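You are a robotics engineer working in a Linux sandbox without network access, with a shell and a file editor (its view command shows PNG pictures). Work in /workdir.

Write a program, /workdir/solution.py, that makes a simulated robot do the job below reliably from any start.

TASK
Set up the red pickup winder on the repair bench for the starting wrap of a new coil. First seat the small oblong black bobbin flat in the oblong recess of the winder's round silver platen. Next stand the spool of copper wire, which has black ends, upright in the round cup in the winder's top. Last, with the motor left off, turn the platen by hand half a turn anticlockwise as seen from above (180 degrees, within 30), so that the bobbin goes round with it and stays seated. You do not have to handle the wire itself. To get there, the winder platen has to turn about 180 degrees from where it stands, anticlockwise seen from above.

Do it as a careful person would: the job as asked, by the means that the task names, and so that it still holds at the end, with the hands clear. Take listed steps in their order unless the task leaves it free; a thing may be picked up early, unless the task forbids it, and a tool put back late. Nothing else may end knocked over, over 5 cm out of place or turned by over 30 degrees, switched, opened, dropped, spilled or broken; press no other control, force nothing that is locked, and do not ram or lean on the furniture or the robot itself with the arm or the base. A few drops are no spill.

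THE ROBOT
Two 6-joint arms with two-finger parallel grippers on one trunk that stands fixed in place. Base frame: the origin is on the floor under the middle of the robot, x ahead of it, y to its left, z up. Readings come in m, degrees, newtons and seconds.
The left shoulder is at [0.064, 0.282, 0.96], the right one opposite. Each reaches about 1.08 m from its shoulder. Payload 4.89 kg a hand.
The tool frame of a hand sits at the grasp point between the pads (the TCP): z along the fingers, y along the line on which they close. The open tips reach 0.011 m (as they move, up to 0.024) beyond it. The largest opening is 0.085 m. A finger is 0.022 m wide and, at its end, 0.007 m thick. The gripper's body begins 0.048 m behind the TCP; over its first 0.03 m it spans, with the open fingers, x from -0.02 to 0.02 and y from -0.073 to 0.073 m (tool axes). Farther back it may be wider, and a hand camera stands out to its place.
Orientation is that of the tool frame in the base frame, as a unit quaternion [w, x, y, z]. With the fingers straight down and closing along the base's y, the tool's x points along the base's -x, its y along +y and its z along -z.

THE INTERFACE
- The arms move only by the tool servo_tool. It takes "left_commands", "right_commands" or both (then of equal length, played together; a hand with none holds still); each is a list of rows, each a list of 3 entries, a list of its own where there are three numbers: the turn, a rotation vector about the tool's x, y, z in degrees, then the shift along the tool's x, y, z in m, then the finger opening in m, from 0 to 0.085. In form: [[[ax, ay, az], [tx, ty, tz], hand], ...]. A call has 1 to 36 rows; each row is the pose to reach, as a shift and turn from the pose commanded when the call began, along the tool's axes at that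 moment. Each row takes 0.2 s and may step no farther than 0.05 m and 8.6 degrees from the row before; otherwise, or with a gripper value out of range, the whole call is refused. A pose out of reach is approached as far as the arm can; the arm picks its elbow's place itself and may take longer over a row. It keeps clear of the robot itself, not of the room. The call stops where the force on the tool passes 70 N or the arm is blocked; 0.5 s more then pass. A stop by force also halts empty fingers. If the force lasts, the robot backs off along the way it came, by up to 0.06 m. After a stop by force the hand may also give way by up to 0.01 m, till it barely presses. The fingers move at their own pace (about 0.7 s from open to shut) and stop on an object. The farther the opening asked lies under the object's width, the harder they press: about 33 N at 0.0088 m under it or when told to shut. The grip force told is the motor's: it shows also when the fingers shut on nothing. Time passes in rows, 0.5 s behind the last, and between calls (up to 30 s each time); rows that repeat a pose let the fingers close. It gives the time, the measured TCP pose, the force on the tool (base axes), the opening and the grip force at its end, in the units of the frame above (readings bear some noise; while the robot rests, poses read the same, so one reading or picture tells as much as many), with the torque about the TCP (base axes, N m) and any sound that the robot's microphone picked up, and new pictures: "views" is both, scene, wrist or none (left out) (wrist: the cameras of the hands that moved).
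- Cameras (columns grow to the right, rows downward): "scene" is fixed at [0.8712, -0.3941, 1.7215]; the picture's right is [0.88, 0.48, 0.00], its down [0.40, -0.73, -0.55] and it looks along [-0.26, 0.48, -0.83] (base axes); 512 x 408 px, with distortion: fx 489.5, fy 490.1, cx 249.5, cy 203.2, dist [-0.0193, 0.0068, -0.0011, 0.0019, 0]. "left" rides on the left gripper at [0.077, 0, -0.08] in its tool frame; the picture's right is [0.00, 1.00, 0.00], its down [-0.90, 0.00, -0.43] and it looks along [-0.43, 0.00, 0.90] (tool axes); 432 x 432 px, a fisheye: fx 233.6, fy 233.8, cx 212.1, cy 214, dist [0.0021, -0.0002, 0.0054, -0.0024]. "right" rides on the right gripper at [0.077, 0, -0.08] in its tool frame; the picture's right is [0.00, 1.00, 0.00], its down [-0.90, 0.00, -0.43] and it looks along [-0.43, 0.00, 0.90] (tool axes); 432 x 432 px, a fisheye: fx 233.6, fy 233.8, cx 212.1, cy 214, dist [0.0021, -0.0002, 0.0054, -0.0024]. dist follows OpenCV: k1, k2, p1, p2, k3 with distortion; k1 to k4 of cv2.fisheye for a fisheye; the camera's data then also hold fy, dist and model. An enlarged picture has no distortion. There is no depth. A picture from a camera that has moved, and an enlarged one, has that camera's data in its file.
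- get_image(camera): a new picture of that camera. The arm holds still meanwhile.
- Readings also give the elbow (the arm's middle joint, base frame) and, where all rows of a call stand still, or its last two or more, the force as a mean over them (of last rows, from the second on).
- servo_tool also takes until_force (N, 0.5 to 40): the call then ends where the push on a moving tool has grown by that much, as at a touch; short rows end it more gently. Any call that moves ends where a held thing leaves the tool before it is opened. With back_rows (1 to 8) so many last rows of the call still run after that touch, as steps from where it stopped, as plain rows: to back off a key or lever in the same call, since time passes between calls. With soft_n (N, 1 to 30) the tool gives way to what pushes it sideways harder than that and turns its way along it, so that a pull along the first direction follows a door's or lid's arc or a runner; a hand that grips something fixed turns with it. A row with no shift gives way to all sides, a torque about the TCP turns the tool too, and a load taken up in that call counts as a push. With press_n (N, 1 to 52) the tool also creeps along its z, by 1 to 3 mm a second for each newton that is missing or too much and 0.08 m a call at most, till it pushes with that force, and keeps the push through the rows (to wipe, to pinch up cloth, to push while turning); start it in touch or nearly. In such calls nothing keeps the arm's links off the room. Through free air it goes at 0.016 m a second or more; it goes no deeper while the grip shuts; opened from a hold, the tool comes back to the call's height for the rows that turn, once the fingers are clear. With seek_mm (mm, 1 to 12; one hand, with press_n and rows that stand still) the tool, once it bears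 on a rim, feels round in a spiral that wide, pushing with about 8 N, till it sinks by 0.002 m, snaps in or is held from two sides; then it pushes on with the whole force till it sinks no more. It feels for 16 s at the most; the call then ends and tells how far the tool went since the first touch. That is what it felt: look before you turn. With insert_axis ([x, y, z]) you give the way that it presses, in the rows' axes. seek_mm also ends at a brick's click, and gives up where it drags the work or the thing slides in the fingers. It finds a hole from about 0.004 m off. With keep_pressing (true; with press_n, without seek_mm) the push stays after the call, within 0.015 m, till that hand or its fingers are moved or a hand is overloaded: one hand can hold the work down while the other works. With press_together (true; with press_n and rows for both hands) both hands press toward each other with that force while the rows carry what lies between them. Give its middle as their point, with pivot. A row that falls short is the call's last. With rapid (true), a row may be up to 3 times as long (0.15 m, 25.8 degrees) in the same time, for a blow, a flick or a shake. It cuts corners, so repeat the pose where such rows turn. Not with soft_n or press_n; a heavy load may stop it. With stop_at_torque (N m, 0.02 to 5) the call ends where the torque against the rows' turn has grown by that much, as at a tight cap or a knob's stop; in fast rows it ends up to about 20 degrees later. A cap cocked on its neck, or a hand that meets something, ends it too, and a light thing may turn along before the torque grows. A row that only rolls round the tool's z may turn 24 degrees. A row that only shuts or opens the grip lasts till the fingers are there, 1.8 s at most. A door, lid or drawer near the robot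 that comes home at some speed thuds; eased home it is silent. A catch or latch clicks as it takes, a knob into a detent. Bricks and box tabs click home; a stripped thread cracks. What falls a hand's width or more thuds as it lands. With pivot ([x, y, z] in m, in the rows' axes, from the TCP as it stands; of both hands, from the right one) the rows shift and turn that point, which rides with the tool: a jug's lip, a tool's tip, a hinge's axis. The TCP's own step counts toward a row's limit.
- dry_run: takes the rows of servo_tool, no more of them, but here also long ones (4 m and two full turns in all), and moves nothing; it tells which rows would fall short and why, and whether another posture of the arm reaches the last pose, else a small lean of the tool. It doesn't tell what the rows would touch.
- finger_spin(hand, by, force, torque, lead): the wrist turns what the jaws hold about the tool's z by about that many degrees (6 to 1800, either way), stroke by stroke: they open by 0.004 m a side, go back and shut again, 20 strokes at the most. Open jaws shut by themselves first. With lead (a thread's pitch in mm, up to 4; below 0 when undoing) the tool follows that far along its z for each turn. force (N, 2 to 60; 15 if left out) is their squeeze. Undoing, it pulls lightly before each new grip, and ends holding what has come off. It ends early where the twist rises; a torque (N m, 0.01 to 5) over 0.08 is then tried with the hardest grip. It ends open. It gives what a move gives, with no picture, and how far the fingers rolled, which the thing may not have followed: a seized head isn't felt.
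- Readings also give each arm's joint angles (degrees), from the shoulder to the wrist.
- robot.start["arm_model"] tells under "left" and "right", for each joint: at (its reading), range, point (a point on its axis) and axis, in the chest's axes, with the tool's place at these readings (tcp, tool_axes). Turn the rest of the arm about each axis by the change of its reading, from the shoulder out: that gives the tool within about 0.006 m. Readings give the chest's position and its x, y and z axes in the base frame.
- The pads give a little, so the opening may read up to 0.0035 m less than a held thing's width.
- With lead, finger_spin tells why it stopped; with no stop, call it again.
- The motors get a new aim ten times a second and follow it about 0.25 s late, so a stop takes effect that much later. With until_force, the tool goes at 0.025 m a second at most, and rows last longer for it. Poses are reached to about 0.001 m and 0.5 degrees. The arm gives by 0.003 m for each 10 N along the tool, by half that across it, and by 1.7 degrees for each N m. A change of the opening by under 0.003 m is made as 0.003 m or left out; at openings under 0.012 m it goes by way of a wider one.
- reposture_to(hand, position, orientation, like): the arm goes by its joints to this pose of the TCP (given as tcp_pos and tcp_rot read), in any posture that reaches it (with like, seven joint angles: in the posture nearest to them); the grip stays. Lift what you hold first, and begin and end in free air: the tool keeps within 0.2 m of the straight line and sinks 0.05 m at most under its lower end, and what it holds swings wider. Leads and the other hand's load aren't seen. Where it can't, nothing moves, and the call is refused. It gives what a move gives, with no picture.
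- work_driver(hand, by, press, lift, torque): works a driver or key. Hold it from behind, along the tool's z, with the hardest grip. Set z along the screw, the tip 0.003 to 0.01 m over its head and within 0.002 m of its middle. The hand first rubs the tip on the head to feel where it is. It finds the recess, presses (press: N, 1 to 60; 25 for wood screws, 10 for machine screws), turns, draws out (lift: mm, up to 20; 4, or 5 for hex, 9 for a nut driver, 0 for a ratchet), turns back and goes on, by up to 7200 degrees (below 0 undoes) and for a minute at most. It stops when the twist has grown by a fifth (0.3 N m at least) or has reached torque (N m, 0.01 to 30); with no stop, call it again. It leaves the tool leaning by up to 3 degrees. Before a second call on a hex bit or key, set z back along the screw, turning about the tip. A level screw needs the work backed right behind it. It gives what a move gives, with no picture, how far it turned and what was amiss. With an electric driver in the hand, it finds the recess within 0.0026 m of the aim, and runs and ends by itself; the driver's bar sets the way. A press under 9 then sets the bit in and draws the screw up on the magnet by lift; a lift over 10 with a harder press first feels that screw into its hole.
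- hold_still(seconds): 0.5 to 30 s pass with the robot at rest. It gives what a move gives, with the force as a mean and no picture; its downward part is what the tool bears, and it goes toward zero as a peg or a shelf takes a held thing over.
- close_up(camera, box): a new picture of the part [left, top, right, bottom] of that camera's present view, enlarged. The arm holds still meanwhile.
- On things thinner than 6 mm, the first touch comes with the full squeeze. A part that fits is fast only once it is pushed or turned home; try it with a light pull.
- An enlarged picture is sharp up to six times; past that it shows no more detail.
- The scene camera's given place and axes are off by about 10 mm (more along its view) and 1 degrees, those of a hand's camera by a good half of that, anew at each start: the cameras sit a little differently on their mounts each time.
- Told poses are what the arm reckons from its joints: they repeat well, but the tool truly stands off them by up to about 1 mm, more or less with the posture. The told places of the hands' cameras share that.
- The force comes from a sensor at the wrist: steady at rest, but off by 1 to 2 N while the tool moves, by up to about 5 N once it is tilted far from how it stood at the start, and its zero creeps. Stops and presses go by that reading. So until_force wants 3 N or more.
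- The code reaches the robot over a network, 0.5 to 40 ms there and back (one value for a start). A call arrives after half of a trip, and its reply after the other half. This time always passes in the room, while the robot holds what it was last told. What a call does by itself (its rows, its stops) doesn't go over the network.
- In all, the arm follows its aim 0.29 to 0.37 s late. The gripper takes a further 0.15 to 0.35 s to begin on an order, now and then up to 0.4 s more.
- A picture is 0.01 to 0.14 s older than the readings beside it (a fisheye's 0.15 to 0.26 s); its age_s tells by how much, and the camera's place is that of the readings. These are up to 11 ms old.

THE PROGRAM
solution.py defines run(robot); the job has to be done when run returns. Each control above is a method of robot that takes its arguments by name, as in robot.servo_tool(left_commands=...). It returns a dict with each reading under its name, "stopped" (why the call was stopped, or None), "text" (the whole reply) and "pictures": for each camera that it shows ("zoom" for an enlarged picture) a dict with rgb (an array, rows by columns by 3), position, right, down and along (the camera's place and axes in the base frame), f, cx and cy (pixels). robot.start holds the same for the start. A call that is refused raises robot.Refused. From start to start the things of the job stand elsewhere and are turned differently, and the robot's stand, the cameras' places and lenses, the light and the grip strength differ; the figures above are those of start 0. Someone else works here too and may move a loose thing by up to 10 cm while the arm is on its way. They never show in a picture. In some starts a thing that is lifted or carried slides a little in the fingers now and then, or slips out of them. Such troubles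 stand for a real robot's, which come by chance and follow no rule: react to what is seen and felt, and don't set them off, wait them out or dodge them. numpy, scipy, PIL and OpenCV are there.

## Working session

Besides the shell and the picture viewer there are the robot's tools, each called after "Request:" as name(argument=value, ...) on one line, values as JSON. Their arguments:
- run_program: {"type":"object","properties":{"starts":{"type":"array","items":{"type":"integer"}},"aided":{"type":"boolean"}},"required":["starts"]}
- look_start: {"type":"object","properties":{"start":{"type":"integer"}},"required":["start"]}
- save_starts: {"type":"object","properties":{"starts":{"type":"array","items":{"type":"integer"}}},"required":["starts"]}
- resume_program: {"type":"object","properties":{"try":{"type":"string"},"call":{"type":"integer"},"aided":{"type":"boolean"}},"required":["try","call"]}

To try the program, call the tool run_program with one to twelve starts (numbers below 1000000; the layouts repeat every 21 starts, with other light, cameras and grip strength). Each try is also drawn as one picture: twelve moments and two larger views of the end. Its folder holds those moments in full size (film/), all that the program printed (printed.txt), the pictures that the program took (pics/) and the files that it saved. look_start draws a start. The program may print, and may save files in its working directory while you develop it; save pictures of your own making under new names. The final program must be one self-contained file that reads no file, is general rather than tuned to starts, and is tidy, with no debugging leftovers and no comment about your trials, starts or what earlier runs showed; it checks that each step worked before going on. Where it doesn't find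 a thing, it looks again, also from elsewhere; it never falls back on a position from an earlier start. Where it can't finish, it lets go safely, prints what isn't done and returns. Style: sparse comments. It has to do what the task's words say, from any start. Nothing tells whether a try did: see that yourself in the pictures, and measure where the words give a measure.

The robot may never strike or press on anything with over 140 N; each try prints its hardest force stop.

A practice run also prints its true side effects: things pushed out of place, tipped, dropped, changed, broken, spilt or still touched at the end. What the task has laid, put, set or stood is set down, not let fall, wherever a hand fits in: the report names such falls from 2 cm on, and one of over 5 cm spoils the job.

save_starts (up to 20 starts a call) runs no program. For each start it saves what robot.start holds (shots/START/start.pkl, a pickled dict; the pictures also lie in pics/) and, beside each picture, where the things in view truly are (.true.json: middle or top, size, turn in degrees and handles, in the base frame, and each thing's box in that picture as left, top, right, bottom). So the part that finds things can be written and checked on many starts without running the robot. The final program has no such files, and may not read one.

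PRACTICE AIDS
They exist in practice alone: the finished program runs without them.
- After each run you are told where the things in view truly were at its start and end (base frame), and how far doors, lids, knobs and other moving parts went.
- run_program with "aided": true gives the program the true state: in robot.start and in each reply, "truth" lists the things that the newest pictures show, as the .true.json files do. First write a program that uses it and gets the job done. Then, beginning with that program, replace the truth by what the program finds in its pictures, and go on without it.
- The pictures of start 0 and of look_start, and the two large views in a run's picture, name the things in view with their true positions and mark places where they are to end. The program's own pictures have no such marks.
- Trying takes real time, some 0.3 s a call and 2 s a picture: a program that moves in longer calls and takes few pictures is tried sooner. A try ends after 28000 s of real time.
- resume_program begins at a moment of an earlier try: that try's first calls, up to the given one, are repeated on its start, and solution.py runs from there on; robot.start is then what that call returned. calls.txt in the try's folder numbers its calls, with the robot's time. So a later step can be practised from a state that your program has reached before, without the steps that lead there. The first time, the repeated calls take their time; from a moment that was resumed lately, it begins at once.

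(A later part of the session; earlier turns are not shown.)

Request:
run_program(starts=[110,111,112,113,114,115,116,117,118,119,120])

```text
start 110: the program ran to its end; ended at 232 s after 111 calls; force stops 0; side effects: none; picture: runs/023_start110/film.png
truly, at the start (base frame, m): pickup bobbin middle [0.371, 0.27, 0.829], turned -162.0 degrees; winder platen recess top [0.9, 0.125, 0.893], turned -90.0 degrees; copper wire spool middle [0.448, -0.06, 0.847], turned -68.0 degrees; winder spool cup top [0.925, -0.025, 0.865], turned -90.0 degrees; winder platen middle [0.9, 0.125, 0.89], turned to -0.0 degrees (shut 0.0, open 360.0); cable tester test button middle [0.658, 0.332, 0.868], slid to -0.0 (shut 0.0, open 0.002); green patch cable middle [0.562, 0.339, 0.823]; green patch cable second jack middle [0.54, 0.46, 0.827], turned -179.0 degrees; yellow patch cable middle [0.562, 0.088, 0.823]; pickup winder run switch middle [0.815, -0.045, 0.885], turned to -7.0 degrees (shut -7.0, open 7.0); rechargeable aa cell middle [0.671, 0.257, 0.848], turned -90.0 degrees; green patch cable first jack middle [0.585, 0.46, 0.827], turned 0.0 degrees; yellow patch cable second jack middle [0.54, 0.21, 0.827], turned -1.0 degrees; cable tester middle [0.68, 0.37, 0.842], turned -90.0 degrees; yellow patch cable first jack middle [0.585, 0.21, 0.827], turned -1.0 degrees; rechargeable aa cell middle [0.671, 0.221, 0.848], turned -90.0 degrees
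truly, at the end (base frame, m): pickup bobbin middle [0.899, 0.125, 0.902], turned 87.0 degrees; winder platen recess top [0.9, 0.125, 0.893], turned 87.0 degrees; copper wire spool middle [0.926, -0.025, 0.892], turned -21.0 degrees; winder platen middle [0.9, 0.125, 0.89], turned to 176.6 degrees (shut 0.0, open 360.0); yellow patch cable second jack middle [0.54, 0.21, 0.827], turned -1.0 degrees; yellow patch cable first jack middle [0.585, 0.21, 0.827], turned -1.0 degrees; alkaline aa cell middle [0.671, 0.185, 0.848], turned -90.0 degrees; rechargeable aa cell middle [0.671, 0.221, 0.848], turned -90.0 degrees; rechargeable aa cell middle [0.671, 0.257, 0.848], turned -90.0 degrees; nine volt battery middle [0.671, 0.149, 0.846], turned -90.0 degrees; cable tester test button middle [0.658, 0.332, 0.868], slid to -0.0 (shut 0.0, open 0.002); six v six valve middle [0.719, 0.199, 0.865], turned -90.0 degrees; nine volt battery middle [0.671, 0.113, 0.846], turned -90.0 degrees; el eighty-four valve middle [0.719, 0.228, 0.86], turned -90.0 degrees; yellow patch cable middle [0.562, 0.088, 0.823]; green patch cable middle [0.562, 0.339, 0.823]
truly, parts that move: winder platen turns from 0 (shut) to 360 (open) degrees: -0 at the start, -0.1 to 176.7 on the way, 176.6 at the end; cable tester test button slides from 0 (shut) to 2 (open) mm: -0 at the start, -0 to -0 on the way, -0 at the end; pickup winder run switch turns from -7 (shut) to 7 (open) degrees: -7 at the start, -7 to -7 on the way, -7 at the end; component tester test button slides from 0 (shut) to 2 (open) mm: -0 at the start, -0 to -0 on the way, -0 at the end; component tester clamp lever turns from 0 (shut) to 70 (open) degrees: 0 at the start, 0 to 0 on the way, 0 at the end; pickup winder reset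 button slides from 0 (shut) to 2 (open) mm: -0 at the start, -0 to -0 on the way, -0 at the end; pickup winder speed knob turns from 0 (shut) to 270 (open) degrees: 0 at the start, 0 to 0 on the way, 0 at the end; valve tester test button slides from 0 (shut) to 2 (open) mm: -0 at the start, -0 to -0 on the way, -0 at the end
With the spool: the spool is not in the fingers.
The platen has turned by 176 degrees.
Done.

start 111: the program ran to its end; ended at 256 s after 113 calls; force stops 0; side effects: none; picture: runs/023_start111/film.png
truly, at the start (base frame, m): pickup bobbin middle [0.579, -0.061, 0.829], turned 108.0 degrees; winder platen recess top [0.85, 0.075, 0.893], turned -90.0 degrees; copper wire spool middle [0.504, -0.158, 0.847], turned -156.0 degrees; winder spool cup top [0.875, -0.075, 0.865], turned -90.0 degrees; winder platen middle [0.85, 0.075, 0.89], turned to -0.0 degrees (shut 0.0, open 360.0); cable tester test button middle [0.608, 0.282, 0.868], slid to -0.0 (shut 0.0, open 0.002); rechargeable aa cell middle [0.621, 0.207, 0.848], turned -90.0 degrees; rechargeable aa cell middle [0.621, 0.171, 0.848], turned -90.0 degrees; cable tester middle [0.63, 0.32, 0.842], turned -90.0 degrees; el eighty-four valve middle [0.669, 0.178, 0.86], turned -90.0 degrees; twelve ax seven valve middle [0.669, 0.207, 0.85], turned -90.0 degrees; six v six valve middle [0.669, 0.149, 0.865], turned -90.0 degrees; alkaline aa cell middle [0.621, 0.135, 0.848], turned -90.0 degrees; green patch cable middle [0.512, 0.289, 0.823]; component tester clamp lever middle [0.655, 0.435, 0.88], turned to 0.0 degrees (shut 0.0, open 70.0); valve tester test button middle [0.795, 0.27, 0.893], slid to -0.0 (shut 0.0, open 0.002)
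truly, at the end (base frame, m): pickup bobbin middle [0.85, 0.075, 0.902], turned -95.0 degrees; winder platen recess top [0.85, 0.075, 0.893], turned 85.0 degrees; copper wire spool middle [0.876, -0.077, 0.892], turned -141.0 degrees; winder spool cup top [0.875, -0.075, 0.865], turned -90.0 degrees; winder platen middle [0.85, 0.075, 0.89], turned to 175.1 degrees (shut 0.0, open 360.0); cable tester test button middle [0.608, 0.282, 0.868], slid to -0.0 (shut 0.0, open 0.002); rechargeable aa cell middle [0.621, 0.207, 0.848], turned -90.0 degrees; rechargeable aa cell middle [0.621, 0.171, 0.848], turned -90.0 degrees; alkaline aa cell middle [0.621, 0.135, 0.848], turned -90.0 degrees; six v six valve middle [0.669, 0.149, 0.865], turned -90.0 degrees; el eighty-four valve middle [0.669, 0.178, 0.86], turned -90.0 degrees; yellow patch cable first jack middle [0.535, 0.16, 0.827], turned -1.0 degrees; twelve ax seven valve middle [0.669, 0.207, 0.85], turned -90.0 degrees; nine volt battery middle [0.621, 0.099, 0.846], turned -90.0 degrees; yellow patch cable second jack middle [0.49, 0.16, 0.827], turned -1.0 degrees; green patch cable middle [0.512, 0.289, 0.823]
truly, parts that move: winder platen turns from 0 (shut) to 360 (open) degrees: -0 at the start, -0.8 to 175.4 on the way, 175.1 at the end; cable tester test button slides from 0 (shut) to 2 (open) mm: -0 at the start, -0 to -0 on the way, -0 at the end; component tester clamp lever turns from 0 (shut) to 70 (open) degrees: 0 at the start, 0 to 0 on the way, 0 at the end; valve tester test button slides from 0 (shut) to 2 (open) mm: -0 at the start, -0 to -0 on the way, -0 at the end; pickup winder reset button slides from 0 (shut) to 2 (open) mm: -0 at the start, -0 to -0 on the way, -0 at the end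; pickup winder speed knob turns from 0 (shut) to 270 (open) degrees: 0 at the start, 0 to 0 on the way, 0 at the end; pickup winder run switch turns from -7 (shut) to 7 (open) degrees: -7 at the start, -7 to -7 on the way, -7 at the end; valve tester needle turns from 0 (shut) to 84 (open) degrees: 0 at the start, 0 to 0 on the way, 0 at the end
The platen has turned by 175 degrees.
Done.

start 112: the program ran to its end; ended at 199 s after 94 calls; force stops 0; side effects: none; picture: runs/023_start112/film.png
truly, at the start (base frame, m): pickup bobbin middle [0.384, 0.186, 0.829], turned -91.0 degrees; winder platen recess top [0.9, 0.075, 0.893], turned -90.0 degrees; copper wire spool middle [0.41, 0.006, 0.847], turned -153.0 degrees; winder spool cup top [0.925, -0.075, 0.865], turned -90.0 degrees; winder platen middle [0.9, 0.075, 0.89], turned to -0.0 degrees (shut 0.0, open 360.0); cable tester test button middle [0.658, 0.282, 0.868], slid to -0.0 (shut 0.0, open 0.002); component tester clamp lever middle [0.705, 0.435, 0.88], turned to 0.0 degrees (shut 0.0, open 70.0); cable tester middle [0.68, 0.32, 0.842], turned -90.0 degrees; component tester test button middle [0.622, 0.46, 0.851], slid to -0.0 (shut 0.0, open 0.002); green patch cable first jack middle [0.585, 0.41, 0.827], turned 0.0 degrees; green patch cable middle [0.562, 0.289, 0.823]; green patch cable second jack middle [0.54, 0.41, 0.827], turned -179.0 degrees; rechargeable aa cell middle [0.671, 0.207, 0.848], turned -90.0 degrees; component tester middle [0.66, 0.46, 0.834], turned -90.0 degrees; rechargeable aa cell middle [0.671, 0.171, 0.848], turned -90.0 degrees; twelve ax seven valve middle [0.719, 0.207, 0.85], turned -90.0 degrees
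truly, at the end (base frame, m): pickup bobbin middle [0.9, 0.076, 0.902], turned 81.0 degrees; winder platen recess top [0.9, 0.075, 0.893], turned 81.0 degrees; copper wire spool middle [0.926, -0.076, 0.892], turned -138.0 degrees; winder spool cup top [0.925, -0.075, 0.865], turned -90.0 degrees; winder platen middle [0.9, 0.075, 0.89], turned to 170.6 degrees (shut 0.0, open 360.0); cable tester test button middle [0.658, 0.282, 0.868], slid to -0.0 (shut 0.0, open 0.002); rechargeable aa cell middle [0.671, 0.207, 0.848], turned -90.0 degrees; yellow patch cable second jack middle [0.54, 0.16, 0.827], turned -1.0 degrees; rechargeable aa cell middle [0.671, 0.171, 0.848], turned -90.0 degrees; yellow patch cable first jack middle [0.585, 0.16, 0.827], turned -1.0 degrees; alkaline aa cell middle [0.671, 0.135, 0.848], turned -90.0 degrees; green patch cable middle [0.562, 0.289, 0.823]; six v six valve middle [0.719, 0.149, 0.865], turned -90.0 degrees; el eighty-four valve middle [0.719, 0.178, 0.86], turned -90.0 degrees; nine volt battery middle [0.671, 0.099, 0.846], turned -90.0 degrees; twelve ax seven valve middle [0.719, 0.207, 0.85], turned -90.0 degrees
truly, parts that move: winder platen turns from 0 (shut) to 360 (open) degrees: -0 at the start, -0.2 to 170.7 on the way, 170.6 at the end; cable tester test button slides from 0 (shut) to 2 (open) mm: -0 at the start, -0 to -0 on the way, -0 at the end; component tester clamp lever turns from 0 (shut) to 70 (open) degrees: 0 at the start, 0 to 0 on the way, 0 at the end; component tester test button slides from 0 (shut) to 2 (open) mm: -0 at the start, -0 to -0 on the way, -0 at the end; pickup winder reset button slides from 0 (shut) to 2 (open) mm: -0 at the start, -0 to -0 on the way, -0 at the end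; pickup winder speed knob turns from 0 (shut) to 270 (open) degrees: 0 at the start, 0 to 0 on the way, 0 at the end; pickup winder run switch turns from -7 (shut) to 7 (open) degrees: -7 at the start, -7 to -7 on the way, -7 at the end; valve tester test button slides from 0 (shut) to 2 (open) mm: -0 at the start, -0 to -0 on the way, -0 at the end
The platen has turned by 171 degrees.
Done.

start 113: the program ran to its end; ended at 217 s after 97 calls; force stops 0; side effects: none; picture: runs/023_start113/film.png
truly, at the start (base frame, m): pickup bobbin middle [0.412, 0.146, 0.829], turned 108.0 degrees; winder platen recess top [0.9, 0.025, 0.893], turned -90.0 degrees; copper wire spool middle [0.351, -0.198, 0.847], turned -42.0 degrees; winder spool cup top [0.925, -0.125, 0.865], turned -90.0 degrees; winder platen middle [0.9, 0.025, 0.89], turned to -0.0 degrees (shut 0.0, open 360.0); cable tester test button middle [0.658, 0.232, 0.868], slid to -0.0 (shut 0.0, open 0.002); component tester clamp lever middle [0.705, 0.385, 0.88], turned to 0.0 degrees (shut 0.0, open 70.0); cable tester middle [0.68, 0.27, 0.842], turned -90.0 degrees; component tester test button middle [0.622, 0.41, 0.851], slid to -0.0 (shut 0.0, open 0.002); green patch cable first jack middle [0.585, 0.36, 0.827], turned -1.0 degrees; green patch cable middle [0.562, 0.239, 0.823]; green patch cable second jack middle [0.54, 0.36, 0.827], turned -179.0 degrees; rechargeable aa cell middle [0.671, 0.157, 0.848], turned -90.0 degrees; component tester middle [0.66, 0.41, 0.834], turned -90.0 degrees; rechargeable aa cell middle [0.671, 0.121, 0.848], turned -90.0 degrees; twelve ax seven valve middle [0.719, 0.157, 0.85], turned -90.0 degrees
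truly, at the end (base frame, m): pickup bobbin middle [0.901, 0.025, 0.902], turned 84.0 degrees; winder platen recess top [0.9, 0.025, 0.893], turned 84.0 degrees; copper wire spool middle [0.926, -0.126, 0.892], turned -12.0 degrees; winder spool cup top [0.925, -0.125, 0.865], turned -90.0 degrees; winder platen middle [0.9, 0.025, 0.89], turned to 174.1 degrees (shut 0.0, open 360.0); cable tester test button middle [0.658, 0.232, 0.868], slid to -0.0 (shut 0.0, open 0.002); green patch cable middle [0.562, 0.239, 0.823]; rechargeable aa cell middle [0.671, 0.157, 0.848], turned -90.0 degrees; rechargeable aa cell middle [0.671, 0.121, 0.848], turned -90.0 degrees; yellow patch cable second jack middle [0.54, 0.11, 0.827], turned -1.0 degrees; yellow patch cable first jack middle [0.585, 0.11, 0.827], turned -1.0 degrees; cable tester middle [0.68, 0.27, 0.842], turned -90.0 degrees; alkaline aa cell middle [0.671, 0.085, 0.848], turned -90.0 degrees; el eighty-four valve middle [0.719, 0.128, 0.86], turned -90.0 degrees; twelve ax seven valve middle [0.719, 0.157, 0.85], turned -90.0 degrees; six v six valve middle [0.719, 0.099, 0.865], turned -90.0 degrees
truly, parts that move: winder platen turns from 0 (shut) to 360 (open) degrees: -0 at the start, -0.3 to 174.1 on the way, 174.1 at the end; cable tester test button slides from 0 (shut) to 2 (open) mm: -0 at the start, -0 to -0 on the way, -0 at the end; component tester clamp lever turns from 0 (shut) to 70 (open) degrees: 0 at the start, 0 to 0 on the way, 0 at the end; component tester test button slides from 0 (shut) to 2 (open) mm: -0 at the start, -0 to -0 on the way, -0 at the end; pickup winder reset button slides from 0 (shut) to 2 (open) mm: -0 at the start, -0 to -0 on the way, -0 at the end; pickup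 winder speed knob turns from 0 (shut) to 270 (open) degrees: 0 at the start, 0 to 0 on the way, 0 at the end; valve tester test button slides from 0 (shut) to 2 (open) mm: -0 at the start, -0 to -0 on the way, -0 at the end; pickup winder run switch turns from -7 (shut) to 7 (open) degrees: -7 at the start, -7 to -7 on the way, -7 at the end
The platen has turned by 174 degrees.
Done.

start 114: the program ran to its end; ended at 215 s after 96 calls; force stops 0; side effects: none; picture: runs/023_start114/film.png
truly, at the start (base frame, m): pickup bobbin middle [0.321, -0.115, 0.829], turned -67.0 degrees; winder platen recess top [0.85, 0.025, 0.893], turned -90.0 degrees; copper wire spool middle [0.422, 0.051, 0.847], turned 43.0 degrees; winder spool cup top [0.875, -0.125, 0.865], turned -90.0 degrees; winder platen middle [0.85, 0.025, 0.89], turned to -0.0 degrees (shut 0.0, open 360.0); cable tester test button middle [0.608, 0.232, 0.868], slid to -0.0 (shut 0.0, open 0.002); component tester clamp lever middle [0.655, 0.385, 0.88], turned to 0.0 degrees (shut 0.0, open 70.0); cable tester middle [0.63, 0.27, 0.842], turned -90.0 degrees; rechargeable aa cell middle [0.621, 0.157, 0.848], turned -90.0 degrees; green patch cable middle [0.512, 0.239, 0.823]; component tester test button middle [0.572, 0.41, 0.851], slid to -0.0 (shut 0.0, open 0.002); green patch cable first jack middle [0.535, 0.36, 0.827], turned -1.0 degrees; green patch cable second jack middle [0.49, 0.36, 0.827], turned -179.0 degrees; rechargeable aa cell middle [0.621, 0.121, 0.848], turned -90.0 degrees; twelve ax seven valve middle [0.669, 0.157, 0.85], turned -90.0 degrees; el eighty-four valve middle [0.669, 0.128, 0.86], turned -90.0 degrees
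truly, at the end (base frame, m): pickup bobbin middle [0.849, 0.024, 0.902], turned -97.0 degrees; winder platen recess top [0.85, 0.025, 0.893], turned 83.0 degrees; copper wire spool middle [0.875, -0.126, 0.892], turned 55.0 degrees; winder spool cup top [0.875, -0.125, 0.865], turned -90.0 degrees; winder platen middle [0.85, 0.025, 0.89], turned to 173.5 degrees (shut 0.0, open 360.0); cable tester test button middle [0.608, 0.232, 0.868], slid to -0.0 (shut 0.0, open 0.002); rechargeable aa cell middle [0.621, 0.157, 0.848], turned -90.0 degrees; rechargeable aa cell middle [0.621, 0.121, 0.848], turned -90.0 degrees; cable tester middle [0.63, 0.27, 0.842], turned -90.0 degrees; el eighty-four valve middle [0.669, 0.128, 0.86], turned -90.0 degrees; green patch cable middle [0.512, 0.239, 0.823]; twelve ax seven valve middle [0.669, 0.157, 0.85], turned -90.0 degrees; six v six valve middle [0.669, 0.099, 0.865], turned -90.0 degrees; alkaline aa cell middle [0.621, 0.085, 0.848], turned -90.0 degrees; yellow patch cable first jack middle [0.535, 0.11, 0.827], turned -1.0 degrees; yellow patch cable second jack middle [0.49, 0.11, 0.827], turned -1.0 degrees
truly, parts that move: winder platen turns from 0 (shut) to 360 (open) degrees: -0 at the start, -0 to 173.5 on the way, 173.5 at the end; cable tester test button slides from 0 (shut) to 2 (open) mm: -0 at the start, -0 to -0 on the way, -0 at the end; component tester clamp lever turns from 0 (shut) to 70 (open) degrees: 0 at the start, 0 to 0 on the way, 0 at the end; component tester test button slides from 0 (shut) to 2 (open) mm: -0 at the start, -0 to -0 on the way, -0 at the end; pickup winder reset button slides from 0 (shut) to 2 (open) mm: -0 at the start, -0 to -0 on the way, -0 at the end; pickup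 winder speed knob turns from 0 (shut) to 270 (open) degrees: 0 at the start, 0 to 0 on the way, 0 at the end; pickup winder run switch turns from -7 (shut) to 7 (open) degrees: -7 at the start, -7 to -7 on the way, -7 at the end; valve tester test button slides from 0 (shut) to 2 (open) mm: -0 at the start, -0 to -0 on the way, -0 at the end
The platen has turned by 173 degrees.
Done.

start 115: the program ran to its end; ended at 227 s after 106 calls; force stops 0; side effects: none; picture: runs/023_start115/film.png
truly, at the start (base frame, m): pickup bobbin middle [0.393, 0.261, 0.829], turned 160.0 degrees; winder platen recess top [0.85, 0.075, 0.893], turned -90.0 degrees; copper wire spool middle [0.226, 0.039, 0.847], turned -166.0 degrees; winder spool cup top [0.875, -0.075, 0.865], turned -90.0 degrees; winder platen middle [0.85, 0.075, 0.89], turned to -0.0 degrees (shut 0.0, open 360.0); pickup winder run switch middle [0.765, -0.095, 0.885], turned to -7.0 degrees (shut -7.0, open 7.0); cable tester test button middle [0.608, 0.282, 0.868], slid to -0.0 (shut 0.0, open 0.002); pickup winder speed knob middle [0.77, -0.025, 0.888], turned to 0.0 degrees (shut 0.0, open 270.0); yellow patch cable middle [0.512, 0.038, 0.823]; green patch cable middle [0.512, 0.289, 0.823]; green patch cable second jack middle [0.49, 0.41, 0.827], turned -179.0 degrees; nine volt battery middle [0.621, 0.063, 0.846], turned -90.0 degrees; green patch cable first jack middle [0.535, 0.41, 0.827], turned 0.0 degrees; component tester test button middle [0.572, 0.46, 0.851], slid to -0.0 (shut 0.0, open 0.002); component tester clamp lever middle [0.655, 0.435, 0.88], turned to 0.0 degrees (shut 0.0, open 70.0); cable tester middle [0.63, 0.32, 0.842], turned -90.0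 degrees
truly, at the end (base frame, m): pickup bobbin middle [0.85, 0.074, 0.902], turned 89.0 degrees; winder platen recess top [0.85, 0.075, 0.893], turned 89.0 degrees; copper wire spool middle [0.876, -0.076, 0.892], turned -32.0 degrees; winder platen middle [0.85, 0.075, 0.89], turned to 179.1 degrees (shut 0.0, open 360.0); cable tester test button middle [0.608, 0.282, 0.868], slid to -0.0 (shut 0.0, open 0.002); rechargeable aa cell middle [0.621, 0.207, 0.848], turned -90.0 degrees; rechargeable aa cell middle [0.621, 0.171, 0.848], turned -90.0 degrees; alkaline aa cell middle [0.621, 0.135, 0.848], turned -90.0 degrees; six v six valve middle [0.669, 0.149, 0.865], turned -90.0 degrees; el eighty-four valve middle [0.669, 0.178, 0.86], turned -90.0 degrees; yellow patch cable first jack middle [0.535, 0.16, 0.827], turned -1.0 degrees; twelve ax seven valve middle [0.669, 0.207, 0.85], turned -90.0 degrees; nine volt battery middle [0.621, 0.099, 0.846], turned -90.0 degrees; yellow patch cable second jack middle [0.49, 0.16, 0.827], turned -1.0 degrees; green patch cable middle [0.512, 0.289, 0.823]; cable tester middle [0.63, 0.32, 0.842], turned -90.0 degrees
truly, parts that move: winder platen turns from 0 (shut) to 360 (open) degrees: -0 at the start, -0.2 to 179.1 on the way, 179.1 at the end; pickup winder run switch turns from -7 (shut) to 7 (open) degrees: -7 at the start, -7 to -7 on the way, -7 at the end; cable tester test button slides from 0 (shut) to 2 (open) mm: -0 at the start, -0 to -0 on the way, -0 at the end; pickup winder speed knob turns from 0 (shut) to 270 (open) degrees: 0 at the start, 0 to 0 on the way, 0 at the end; component tester test button slides from 0 (shut) to 2 (open) mm: -0 at the start, -0 to -0 on the way, -0 at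 the end; component tester clamp lever turns from 0 (shut) to 70 (open) degrees: 0 at the start, 0 to 0 on the way, 0 at the end; pickup winder reset button slides from 0 (shut) to 2 (open) mm: -0 at the start, -0 to -0 on the way, -0 at the end; valve tester test button slides from 0 (shut) to 2 (open) mm: -0 at the start, -0 to -0 on the way, -0 at the end
The platen has turned by 179 degrees.
Done.

start 116: the program ran to its end; ended at 211 s after 95 calls; force stops 0; side effects: none; picture: runs/023_start116/film.png
truly, at the start (base frame, m): pickup bobbin middle [0.312, 0.158, 0.829], turned 141.0 degrees; winder platen recess top [0.85, 0.075, 0.893], turned -90.0 degrees; copper wire spool middle [0.356, -0.116, 0.847], turned 58.0 degrees; winder spool cup top [0.875, -0.075, 0.865], turned -90.0 degrees; winder platen middle [0.85, 0.075, 0.89], turned to -0.0 degrees (shut 0.0, open 360.0); cable tester test button middle [0.608, 0.282, 0.868], slid to -0.0 (shut 0.0, open 0.002); rechargeable aa cell middle [0.621, 0.207, 0.848], turned -90.0 degrees; pickup winder run switch middle [0.765, -0.095, 0.885], turned to -7.0 degrees (shut -7.0, open 7.0); rechargeable aa cell middle [0.621, 0.171, 0.848], turned -90.0 degrees; alkaline aa cell middle [0.621, 0.135, 0.848], turned -90.0 degrees; green patch cable middle [0.512, 0.289, 0.823]; yellow patch cable second jack middle [0.49, 0.16, 0.827], turned -1.0 degrees; yellow patch cable first jack middle [0.535, 0.16, 0.827], turned -1.0 degrees; el eighty-four valve middle [0.669, 0.178, 0.86], turned -90.0 degrees; six v six valve middle [0.669, 0.149, 0.865], turned -90.0 degrees; cable tester middle [0.63, 0.32, 0.842], turned -90.0 degrees
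truly, at the end (base frame, m): pickup bobbin middle [0.85, 0.075, 0.902], turned 84.0 degrees; winder platen recess top [0.85, 0.075, 0.893], turned 84.0 degrees; copper wire spool middle [0.876, -0.077, 0.892], turned 87.0 degrees; winder spool cup top [0.875, -0.075, 0.865], turned -90.0 degrees; winder platen middle [0.85, 0.075, 0.89], turned to 174.0 degrees (shut 0.0, open 360.0); cable tester test button middle [0.608, 0.282, 0.868], slid to -0.0 (shut 0.0, open 0.002); rechargeable aa cell middle [0.621, 0.207, 0.848], turned -90.0 degrees; rechargeable aa cell middle [0.621, 0.171, 0.848], turned -90.0 degrees; alkaline aa cell middle [0.621, 0.135, 0.848], turned -90.0 degrees; six v six valve middle [0.669, 0.149, 0.865], turned -90.0 degrees; el eighty-four valve middle [0.669, 0.178, 0.86], turned -90.0 degrees; yellow patch cable first jack middle [0.535, 0.16, 0.827], turned -1.0 degrees; twelve ax seven valve middle [0.669, 0.207, 0.85], turned -90.0 degrees; nine volt battery middle [0.621, 0.099, 0.846], turned -90.0 degrees; yellow patch cable second jack middle [0.49, 0.16, 0.827], turned -1.0 degrees; green patch cable middle [0.512, 0.289, 0.823]
truly, parts that move: winder platen turns from 0 (shut) to 360 (open) degrees: -0 at the start, -0 to 174.2 on the way, 174 at the end; cable tester test button slides from 0 (shut) to 2 (open) mm: -0 at the start, -0 to -0 on the way, -0 at the end; pickup winder run switch turns from -7 (shut) to 7 (open) degrees: -7 at the start, -7 to -7 on the way, -7 at the end; pickup winder reset button slides from 0 (shut) to 2 (open) mm: -0 at the start, -0 to -0 on the way, -0 at the end; pickup winder speed knob turns from 0 (shut) to 270 (open) degrees: 0 at the start, 0 to 0 on the way, 0 at the end; valve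 tester test button slides from 0 (shut) to 2 (open) mm: -0 at the start, -0 to -0 on the way, -0 at the end; valve tester needle turns from 0 (shut) to 84 (open) degrees: 0 at the start, 0 to 0 on the way, 0 at the end
The platen has turned by 174 degrees.
Done.

start 117: the program ran to its end; ended at 280 s after 137 calls; force stops 0; side effects: none; picture: runs/023_start117/film.png
truly, at the start (base frame, m): pickup bobbin middle [0.466, -0.134, 0.829], turned 136.0 degrees; winder platen recess top [0.9, 0.075, 0.893], turned -90.0 degrees; copper wire spool middle [0.469, -0.016, 0.847], turned -8.0 degrees; winder spool cup top [0.925, -0.075, 0.865], turned -90.0 degrees; winder platen middle [0.9, 0.075, 0.89], turned to -0.0 degrees (shut 0.0, open 360.0); cable tester test button middle [0.658, 0.282, 0.868], slid to -0.0 (shut 0.0, open 0.002); yellow patch cable second jack middle [0.54, 0.16, 0.827], turned -1.0 degrees; yellow patch cable first jack middle [0.585, 0.16, 0.827], turned -1.0 degrees; rechargeable aa cell middle [0.671, 0.171, 0.848], turned -90.0 degrees; rechargeable aa cell middle [0.671, 0.207, 0.848], turned -90.0 degrees; alkaline aa cell middle [0.671, 0.135, 0.848], turned -90.0 degrees; green patch cable middle [0.562, 0.289, 0.823]; nine volt battery middle [0.671, 0.099, 0.846], turned -90.0 degrees; six v six valve middle [0.719, 0.149, 0.865], turned -90.0 degrees; el eighty-four valve middle [0.719, 0.178, 0.86], turned -90.0 degrees; nine volt battery middle [0.671, 0.063, 0.846], turned -90.0 degrees
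truly, at the end (base frame, m): pickup bobbin middle [0.9, 0.075, 0.902], turned 83.0 degrees; winder platen recess top [0.9, 0.075, 0.893], turned 83.0 degrees; copper wire spool middle [0.925, -0.076, 0.892], turned 52.0 degrees; winder spool cup top [0.925, -0.075, 0.865], turned -90.0 degrees; winder platen middle [0.9, 0.075, 0.89], turned to 172.5 degrees (shut 0.0, open 360.0); cable tester test button middle [0.658, 0.282, 0.868], slid to -0.0 (shut 0.0, open 0.002); rechargeable aa cell middle [0.671, 0.207, 0.848], turned -90.0 degrees; yellow patch cable second jack middle [0.54, 0.16, 0.827], turned -1.0 degrees; rechargeable aa cell middle [0.671, 0.171, 0.848], turned -90.0 degrees; yellow patch cable first jack middle [0.585, 0.16, 0.827], turned -1.0 degrees; alkaline aa cell middle [0.671, 0.135, 0.848], turned -90.0 degrees; green patch cable middle [0.562, 0.289, 0.823]; six v six valve middle [0.719, 0.149, 0.865], turned -90.0 degrees; el eighty-four valve middle [0.719, 0.178, 0.86], turned -90.0 degrees; nine volt battery middle [0.671, 0.099, 0.846], turned -90.0 degrees; twelve ax seven valve middle [0.719, 0.207, 0.85], turned -90.0 degrees
truly, parts that move: winder platen turns from 0 (shut) to 360 (open) degrees: -0 at the start, -0.9 to 172.7 on the way, 172.5 at the end; cable tester test button slides from 0 (shut) to 2 (open) mm: -0 at the start, -0 to -0 on the way, -0 at the end; pickup winder reset button slides from 0 (shut) to 2 (open) mm: -0 at the start, -0 to -0 on the way, -0 at the end; pickup winder speed knob turns from 0 (shut) to 270 (open) degrees: 0 at the start, 0 to 0 on the way, 0 at the end; pickup winder run switch turns from -7 (shut) to 7 (open) degrees: -7 at the start, -7 to -7 on the way, -7 at the end; valve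 tester test button slides from 0 (shut) to 2 (open) mm: -0 at the start, -0 to -0 on the way, -0 at the end; valve tester needle turns from 0 (shut) to 84 (open) degrees: 0 at the start, 0 to 0 on the way, 0 at the end
With the bobbin: the bobbin is not in the fingers.
With the spool: the spool is not in the fingers.
The platen has turned by 172 degrees.
Done.

start 118: the program ran to its end; ended at 210 s after 94 calls; force stops 0; side effects: none; picture: runs/023_start118/film.png
truly, at the start (base frame, m): pickup bobbin middle [0.387, 0.223, 0.829], turned 42.0 degrees; winder platen recess top [0.95, 0.125, 0.893], turned -90.0 degrees; copper wire spool middle [0.381, -0.109, 0.847], turned -172.0 degrees; winder spool cup top [0.975, -0.025, 0.865], turned -90.0 degrees; winder platen middle [0.95, 0.125, 0.89], turned to -0.0 degrees (shut 0.0, open 360.0); green patch cable middle [0.612, 0.339, 0.823]; yellow patch cable second jack middle [0.59, 0.21, 0.827], turned -1.0 degrees; cable tester test button middle [0.708, 0.332, 0.868], slid to -0.0 (shut 0.0, open 0.002); yellow patch cable first jack middle [0.635, 0.21, 0.827], turned -1.0 degrees; green patch cable second jack middle [0.59, 0.46, 0.827], turned -179.0 degrees; yellow patch cable middle [0.612, 0.088, 0.823]; rechargeable aa cell middle [0.721, 0.257, 0.848], turned -90.0 degrees; green patch cable first jack middle [0.635, 0.46, 0.827], turned 0.0 degrees; rechargeable aa cell middle [0.721, 0.221, 0.848], turned -90.0 degrees; alkaline aa cell middle [0.721, 0.185, 0.848], turned -90.0 degrees; cable tester middle [0.73, 0.37, 0.842], turned -90.0 degrees
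truly, at the end (base frame, m): pickup bobbin middle [0.949, 0.124, 0.902], turned -95.0 degrees; winder platen recess top [0.95, 0.125, 0.893], turned 85.0 degrees; copper wire spool middle [0.975, -0.026, 0.892], turned -157.0 degrees; winder spool cup top [0.975, -0.025, 0.865], turned -90.0 degrees; winder platen middle [0.95, 0.125, 0.89], turned to 174.7 degrees (shut 0.0, open 360.0); yellow patch cable second jack middle [0.59, 0.21, 0.827], turned -1.0 degrees; yellow patch cable first jack middle [0.635, 0.21, 0.827], turned -1.0 degrees; alkaline aa cell middle [0.721, 0.185, 0.848], turned -90.0 degrees; rechargeable aa cell middle [0.721, 0.221, 0.848], turned -90.0 degrees; yellow patch cable middle [0.612, 0.088, 0.823]; cable tester test button middle [0.708, 0.332, 0.868], slid to -0.0 (shut 0.0, open 0.002); rechargeable aa cell middle [0.721, 0.257, 0.848], turned -90.0 degrees; nine volt battery middle [0.721, 0.149, 0.846], turned -90.0 degrees; green patch cable middle [0.612, 0.339, 0.823]; nine volt battery middle [0.721, 0.113, 0.846], turned -90.0 degrees; six v six valve middle [0.769, 0.199, 0.865], turned -90.0 degrees
truly, parts that move: winder platen turns from 0 (shut) to 360 (open) degrees: -0 at the start, -0.1 to 174.8 on the way, 174.7 at the end; cable tester test button slides from 0 (shut) to 2 (open) mm: -0 at the start, -0 to -0 on the way, -0 at the end; component tester test button slides from 0 (shut) to 2 (open) mm: -0 at the start, -0 to -0 on the way, -0 at the end; pickup winder reset button slides from 0 (shut) to 2 (open) mm: -0 at the start, -0 to -0 on the way, -0 at the end; pickup winder speed knob turns from 0 (shut) to 270 (open) degrees: 0 at the start, 0 to 0 on the way, 0 at the end; valve tester test button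 slides from 0 (shut) to 2 (open) mm: -0 at the start, -0 to -0 on the way, -0 at the end; pickup winder run switch turns from -7 (shut) to 7 (open) degrees: -7 at the start, -7 to -7 on the way, -7 at the end; valve tester needle turns from 0 (shut) to 84 (open) degrees: 0 at the start, 0 to 0 on the way, 0 at the end
The platen has turned by 175 degrees.
Done.

start 119: the program ran to its end; ended at 204 s after 99 calls; force stops 0; side effects: none; picture: runs/023_start119/film.png
truly, at the start (base frame, m): pickup bobbin middle [0.365, 0.025, 0.829], turned -159.0 degrees; winder platen recess top [0.9, 0.075, 0.893], turned -90.0 degrees; copper wire spool middle [0.525, -0.097, 0.847], turned -145.0 degrees; winder spool cup top [0.925, -0.075, 0.865], turned -90.0 degrees; winder platen middle [0.9, 0.075, 0.89], turned to -0.0 degrees (shut 0.0, open 360.0); cable tester test button middle [0.658, 0.282, 0.868], slid to -0.0 (shut 0.0, open 0.002); component tester clamp lever middle [0.705, 0.435, 0.88], turned to 0.0 degrees (shut 0.0, open 70.0); cable tester middle [0.68, 0.32, 0.842], turned -90.0 degrees; component tester test button middle [0.622, 0.46, 0.851], slid to -0.0 (shut 0.0, open 0.002); rechargeable aa cell middle [0.671, 0.207, 0.848], turned -90.0 degrees; green patch cable first jack middle [0.585, 0.41, 0.827], turned -1.0 degrees; green patch cable middle [0.562, 0.289, 0.823]; valve tester type knob middle [0.845, 0.36, 0.898], turned to 0.0 degrees (shut 0.0, open 270.0); twelve ax seven valve middle [0.719, 0.207, 0.85], turned -90.0 degrees; green patch cable second jack middle [0.54, 0.41, 0.827], turned -179.0 degrees; component tester middle [0.66, 0.46, 0.834], turned -90.0 degrees
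truly, at the end (base frame, m): pickup bobbin middle [0.899, 0.073, 0.902], turned 87.0 degrees; winder platen recess top [0.9, 0.075, 0.893], turned 87.0 degrees; copper wire spool middle [0.924, -0.074, 0.892], turned -127.0 degrees; winder spool cup top [0.925, -0.075, 0.865], turned -90.0 degrees; winder platen middle [0.9, 0.075, 0.89], turned to 176.7 degrees (shut 0.0, open 360.0); cable tester test button middle [0.658, 0.282, 0.868], slid to -0.0 (shut 0.0, open 0.002); rechargeable aa cell middle [0.671, 0.207, 0.848], turned -90.0 degrees; yellow patch cable second jack middle [0.54, 0.16, 0.827], turned -1.0 degrees; rechargeable aa cell middle [0.671, 0.171, 0.848], turned -90.0 degrees; yellow patch cable first jack middle [0.585, 0.16, 0.827], turned -1.0 degrees; alkaline aa cell middle [0.671, 0.135, 0.848], turned -90.0 degrees; green patch cable middle [0.562, 0.289, 0.823]; six v six valve middle [0.719, 0.149, 0.865], turned -90.0 degrees; el eighty-four valve middle [0.719, 0.178, 0.86], turned -90.0 degrees; nine volt battery middle [0.671, 0.099, 0.846], turned -90.0 degrees; twelve ax seven valve middle [0.719, 0.207, 0.85], turned -90.0 degrees
truly, parts that move: winder platen turns from 0 (shut) to 360 (open) degrees: -0 at the start, -0.4 to 176.7 on the way, 176.7 at the end; cable tester test button slides from 0 (shut) to 2 (open) mm: -0 at the start, -0 to -0 on the way, -0 at the end; component tester clamp lever turns from 0 (shut) to 70 (open) degrees: 0 at the start, 0 to 0 on the way, 0 at the end; component tester test button slides from 0 (shut) to 2 (open) mm: -0 at the start, -0 to -0 on the way, -0 at the end; valve tester type knob turns from 0 (shut) to 270 (open) degrees: 0 at the start, 0 to 0 on the way, 0 at the end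; pickup winder reset button slides from 0 (shut) to 2 (open) mm: -0 at the start, -0 to -0 on the way, -0 at the end; pickup winder speed knob turns from 0 (shut) to 270 (open) degrees: 0 at the start, 0 to 0 on the way, 0 at the end; pickup winder run switch turns from -7 (shut) to 7 (open) degrees: -7 at the start, -7 to -7 on the way, -7 at the end
The platen has turned by 177 degrees.
Done.

start 120: the program ran to its end; ended at 237 s after 109 calls; force stops 0; side effects: none; picture: runs/023_start120/film.png
truly, at the start (base frame, m): pickup bobbin middle [0.375, -0.091, 0.829], turned 35.0 degrees; winder platen recess top [0.9, 0.125, 0.893], turned -90.0 degrees; copper wire spool middle [0.489, 0.019, 0.847], turned -157.0 degrees; winder spool cup top [0.925, -0.025, 0.865], turned -90.0 degrees; winder platen middle [0.9, 0.125, 0.89], turned to -0.0 degrees (shut 0.0, open 360.0); yellow patch cable second jack middle [0.54, 0.21, 0.827], turned -1.0 degrees; cable tester test button middle [0.658, 0.332, 0.868], slid to -0.0 (shut 0.0, open 0.002); yellow patch cable first jack middle [0.585, 0.21, 0.827], turned -1.0 degrees; rechargeable aa cell middle [0.671, 0.221, 0.848], turned -90.0 degrees; alkaline aa cell middle [0.671, 0.185, 0.848], turned -90.0 degrees; rechargeable aa cell middle [0.671, 0.257, 0.848], turned -90.0 degrees; nine volt battery middle [0.671, 0.149, 0.846], turned -90.0 degrees; six v six valve middle [0.719, 0.199, 0.865], turned -90.0 degrees; pickup winder run switch middle [0.815, -0.045, 0.885], turned to -7.0 degrees (shut -7.0, open 7.0); green patch cable middle [0.562, 0.339, 0.823]; nine volt battery middle [0.671, 0.113, 0.846], turned -90.0 degrees
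truly, at the end (base frame, m): pickup bobbin middle [0.899, 0.124, 0.902], turned -91.0 degrees; winder platen recess top [0.9, 0.125, 0.893], turned 89.0 degrees; copper wire spool middle [0.926, -0.026, 0.892], turned -157.0 degrees; winder spool cup top [0.925, -0.025, 0.865], turned -90.0 degrees; winder platen middle [0.9, 0.125, 0.89], turned to 178.8 degrees (shut 0.0, open 360.0); yellow patch cable second jack middle [0.54, 0.21, 0.827], turned -1.0 degrees; yellow patch cable first jack middle [0.585, 0.21, 0.827], turned -1.0 degrees; alkaline aa cell middle [0.671, 0.185, 0.848], turned -90.0 degrees; rechargeable aa cell middle [0.671, 0.221, 0.848], turned -90.0 degrees; nine volt battery middle [0.671, 0.149, 0.846], turned -90.0 degrees; rechargeable aa cell middle [0.671, 0.257, 0.848], turned -90.0 degrees; cable tester test button middle [0.658, 0.332, 0.868], slid to -0.0 (shut 0.0, open 0.002); six v six valve middle [0.719, 0.199, 0.865], turned -90.0 degrees; nine volt battery middle [0.671, 0.113, 0.846], turned -90.0 degrees; el eighty-four valve middle [0.719, 0.228, 0.86], turned -90.0 degrees; yellow patch cable middle [0.562, 0.088, 0.823]
truly, parts that move: winder platen turns from 0 (shut) to 360 (open) degrees: -0 at the start, -0.1 to 179 on the way, 178.8 at the end; cable tester test button slides from 0 (shut) to 2 (open) mm: -0 at the start, -0 to -0 on the way, -0 at the end; pickup winder run switch turns from -7 (shut) to 7 (open) degrees: -7 at the start, -7 to -7 on the way, -7 at the end; pickup winder reset button slides from 0 (shut) to 2 (open) mm: -0 at the start, -0 to -0 on the way, -0 at the end; pickup winder speed knob turns from 0 (shut) to 270 (open) degrees: 0 at the start, 0 to 0 on the way, 0 at the end; valve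 tester test button slides from 0 (shut) to 2 (open) mm: -0 at the start, -0 to -0 on the way, -0 at the end; valve tester needle turns from 0 (shut) to 84 (open) degrees: 0 at the start, 0 to 0 on the way, 0 at the end
The platen has turned by 179 degrees.
Done.
```

```bash
cd /workdir && cat pv.py; for d in 022_start102 023_start110 023_start117; do echo $d; ls runs/$d/pics/*.png | xargs -n1 basename | tr '\n' ' '; echo; done
```

```text
# usage: pv.py ncols run:call,call,... (call may be a tag)
from dl import *
import sys
A=[]
for a in sys.argv[2:]:
    run,calls=a.split(':');r0,s0=run.split('_')
    for d,log in recs('runs/%03d_start%s'%(int(r0),s0)):
        for c in calls.split(','):
            for r in [r for r in log if str(r['n'])==c or r['tag']==c]:
                im=cv2.imread(r['file']);im=np.uint8(255*(im/255)**0.8);cv2.putText(im,'%s:%d %s'%(run,r['n'],r['tag']),(3,14),0,0.5,(0,255,255),1);A.append(im)
sheet(A,int(sys.argv[1]))
022_start102
000_left.png 000_right.png 000_scene.png 004_left.png 006_left.png 009_left.png 011_left.png 014_left.png 016_left.png 019_left.png 022_left.png 024_left.png 027_left.png 029_left.png 032_left.png 034_left.png 038_left.png 041_left.png 046_left.png 053_left.png 057_left.png 060_left.png 065_left.png 068_left.png 078_left.png 081_left.png 083_left.png 087_left.png 089_left.png 094_left.png 100_left.png 104_left.png 106_left.png 111_left.png 118_left.png 121_left.png 124_left.png 128_left.png 131_left.png 140_left.png 150_left.png 161_left.png 163_left.png 165_left.png 168_left.png 
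023_start110
000_left.png 000_right.png 000_scene.png 004_left.png 006_left.png 009_left.png 011_left.png 014_left.png 016_left.png 019_left.png 022_left.png 024_left.png 027_left.png 029_left.png 032_left.png 034_left.png 039_left.png 041_left.png 046_left.png 050_left.png 060_left.png 063_left.png 065_left.png 069_left.png 071_left.png 076_left.png 083_left.png 085_left.png 088_left.png 091_left.png 096_left.png 098_left.png 108_left.png 119_left.png 130_left.png 132_left.png 135_left.png 137_left.png 
023_start117
000_left.png 000_right.png 000_scene.png 003_left.png 006_left.png 008_left.png 011_left.png 013_left.png 016_left.png 018_left.png 021_left.png 023_left.png 026_left.png 028_left.png 030_left.png 033_left.png 037_left.png 039_left.png 053_left.png 057_left.png 060_left.png 065_left.png 071_left.png 075_left.png 078_left.png 082_left.png 085_left.png 094_left.png 097_left.png 099_left.png 103_left.png 105_left.png 110_left.png 116_left.png 119_left.png 121_left.png 126_left.png 129_left.png 138_left.png 148_left.png 159_left.png 161_left.png 163_left.png 166_left.png 
```

```bash
cd /workdir && python - <<'EOF'
import cv2,numpy as np
rows=[]
for d,ids in (('022_start102',(89,94,100,104,106)),('023_start110',(71,76,83,85,88)),('023_start117',(39,53,57,60,65)),('023_start117',(103,105,110,116,119))):
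    r=[]
    for i in ids:
        im=cv2.imread(f'runs/{d}/pics/{i:03d}_left.png');im=np.uint8(255*(im/255)**0.8);im=cv2.resize(im,(288,288),interpolation=cv2.INTER_AREA)
        cv2.putText(im,f'{d[-3:]}:{i}',(3,14),0,0.5,(0,255,255),1);r.append(im)
    rows.append(np.hstack(r))
cv2.imwrite('pics/slips.png',np.vstack(rows))
EOF
```

```text
(no output)
```

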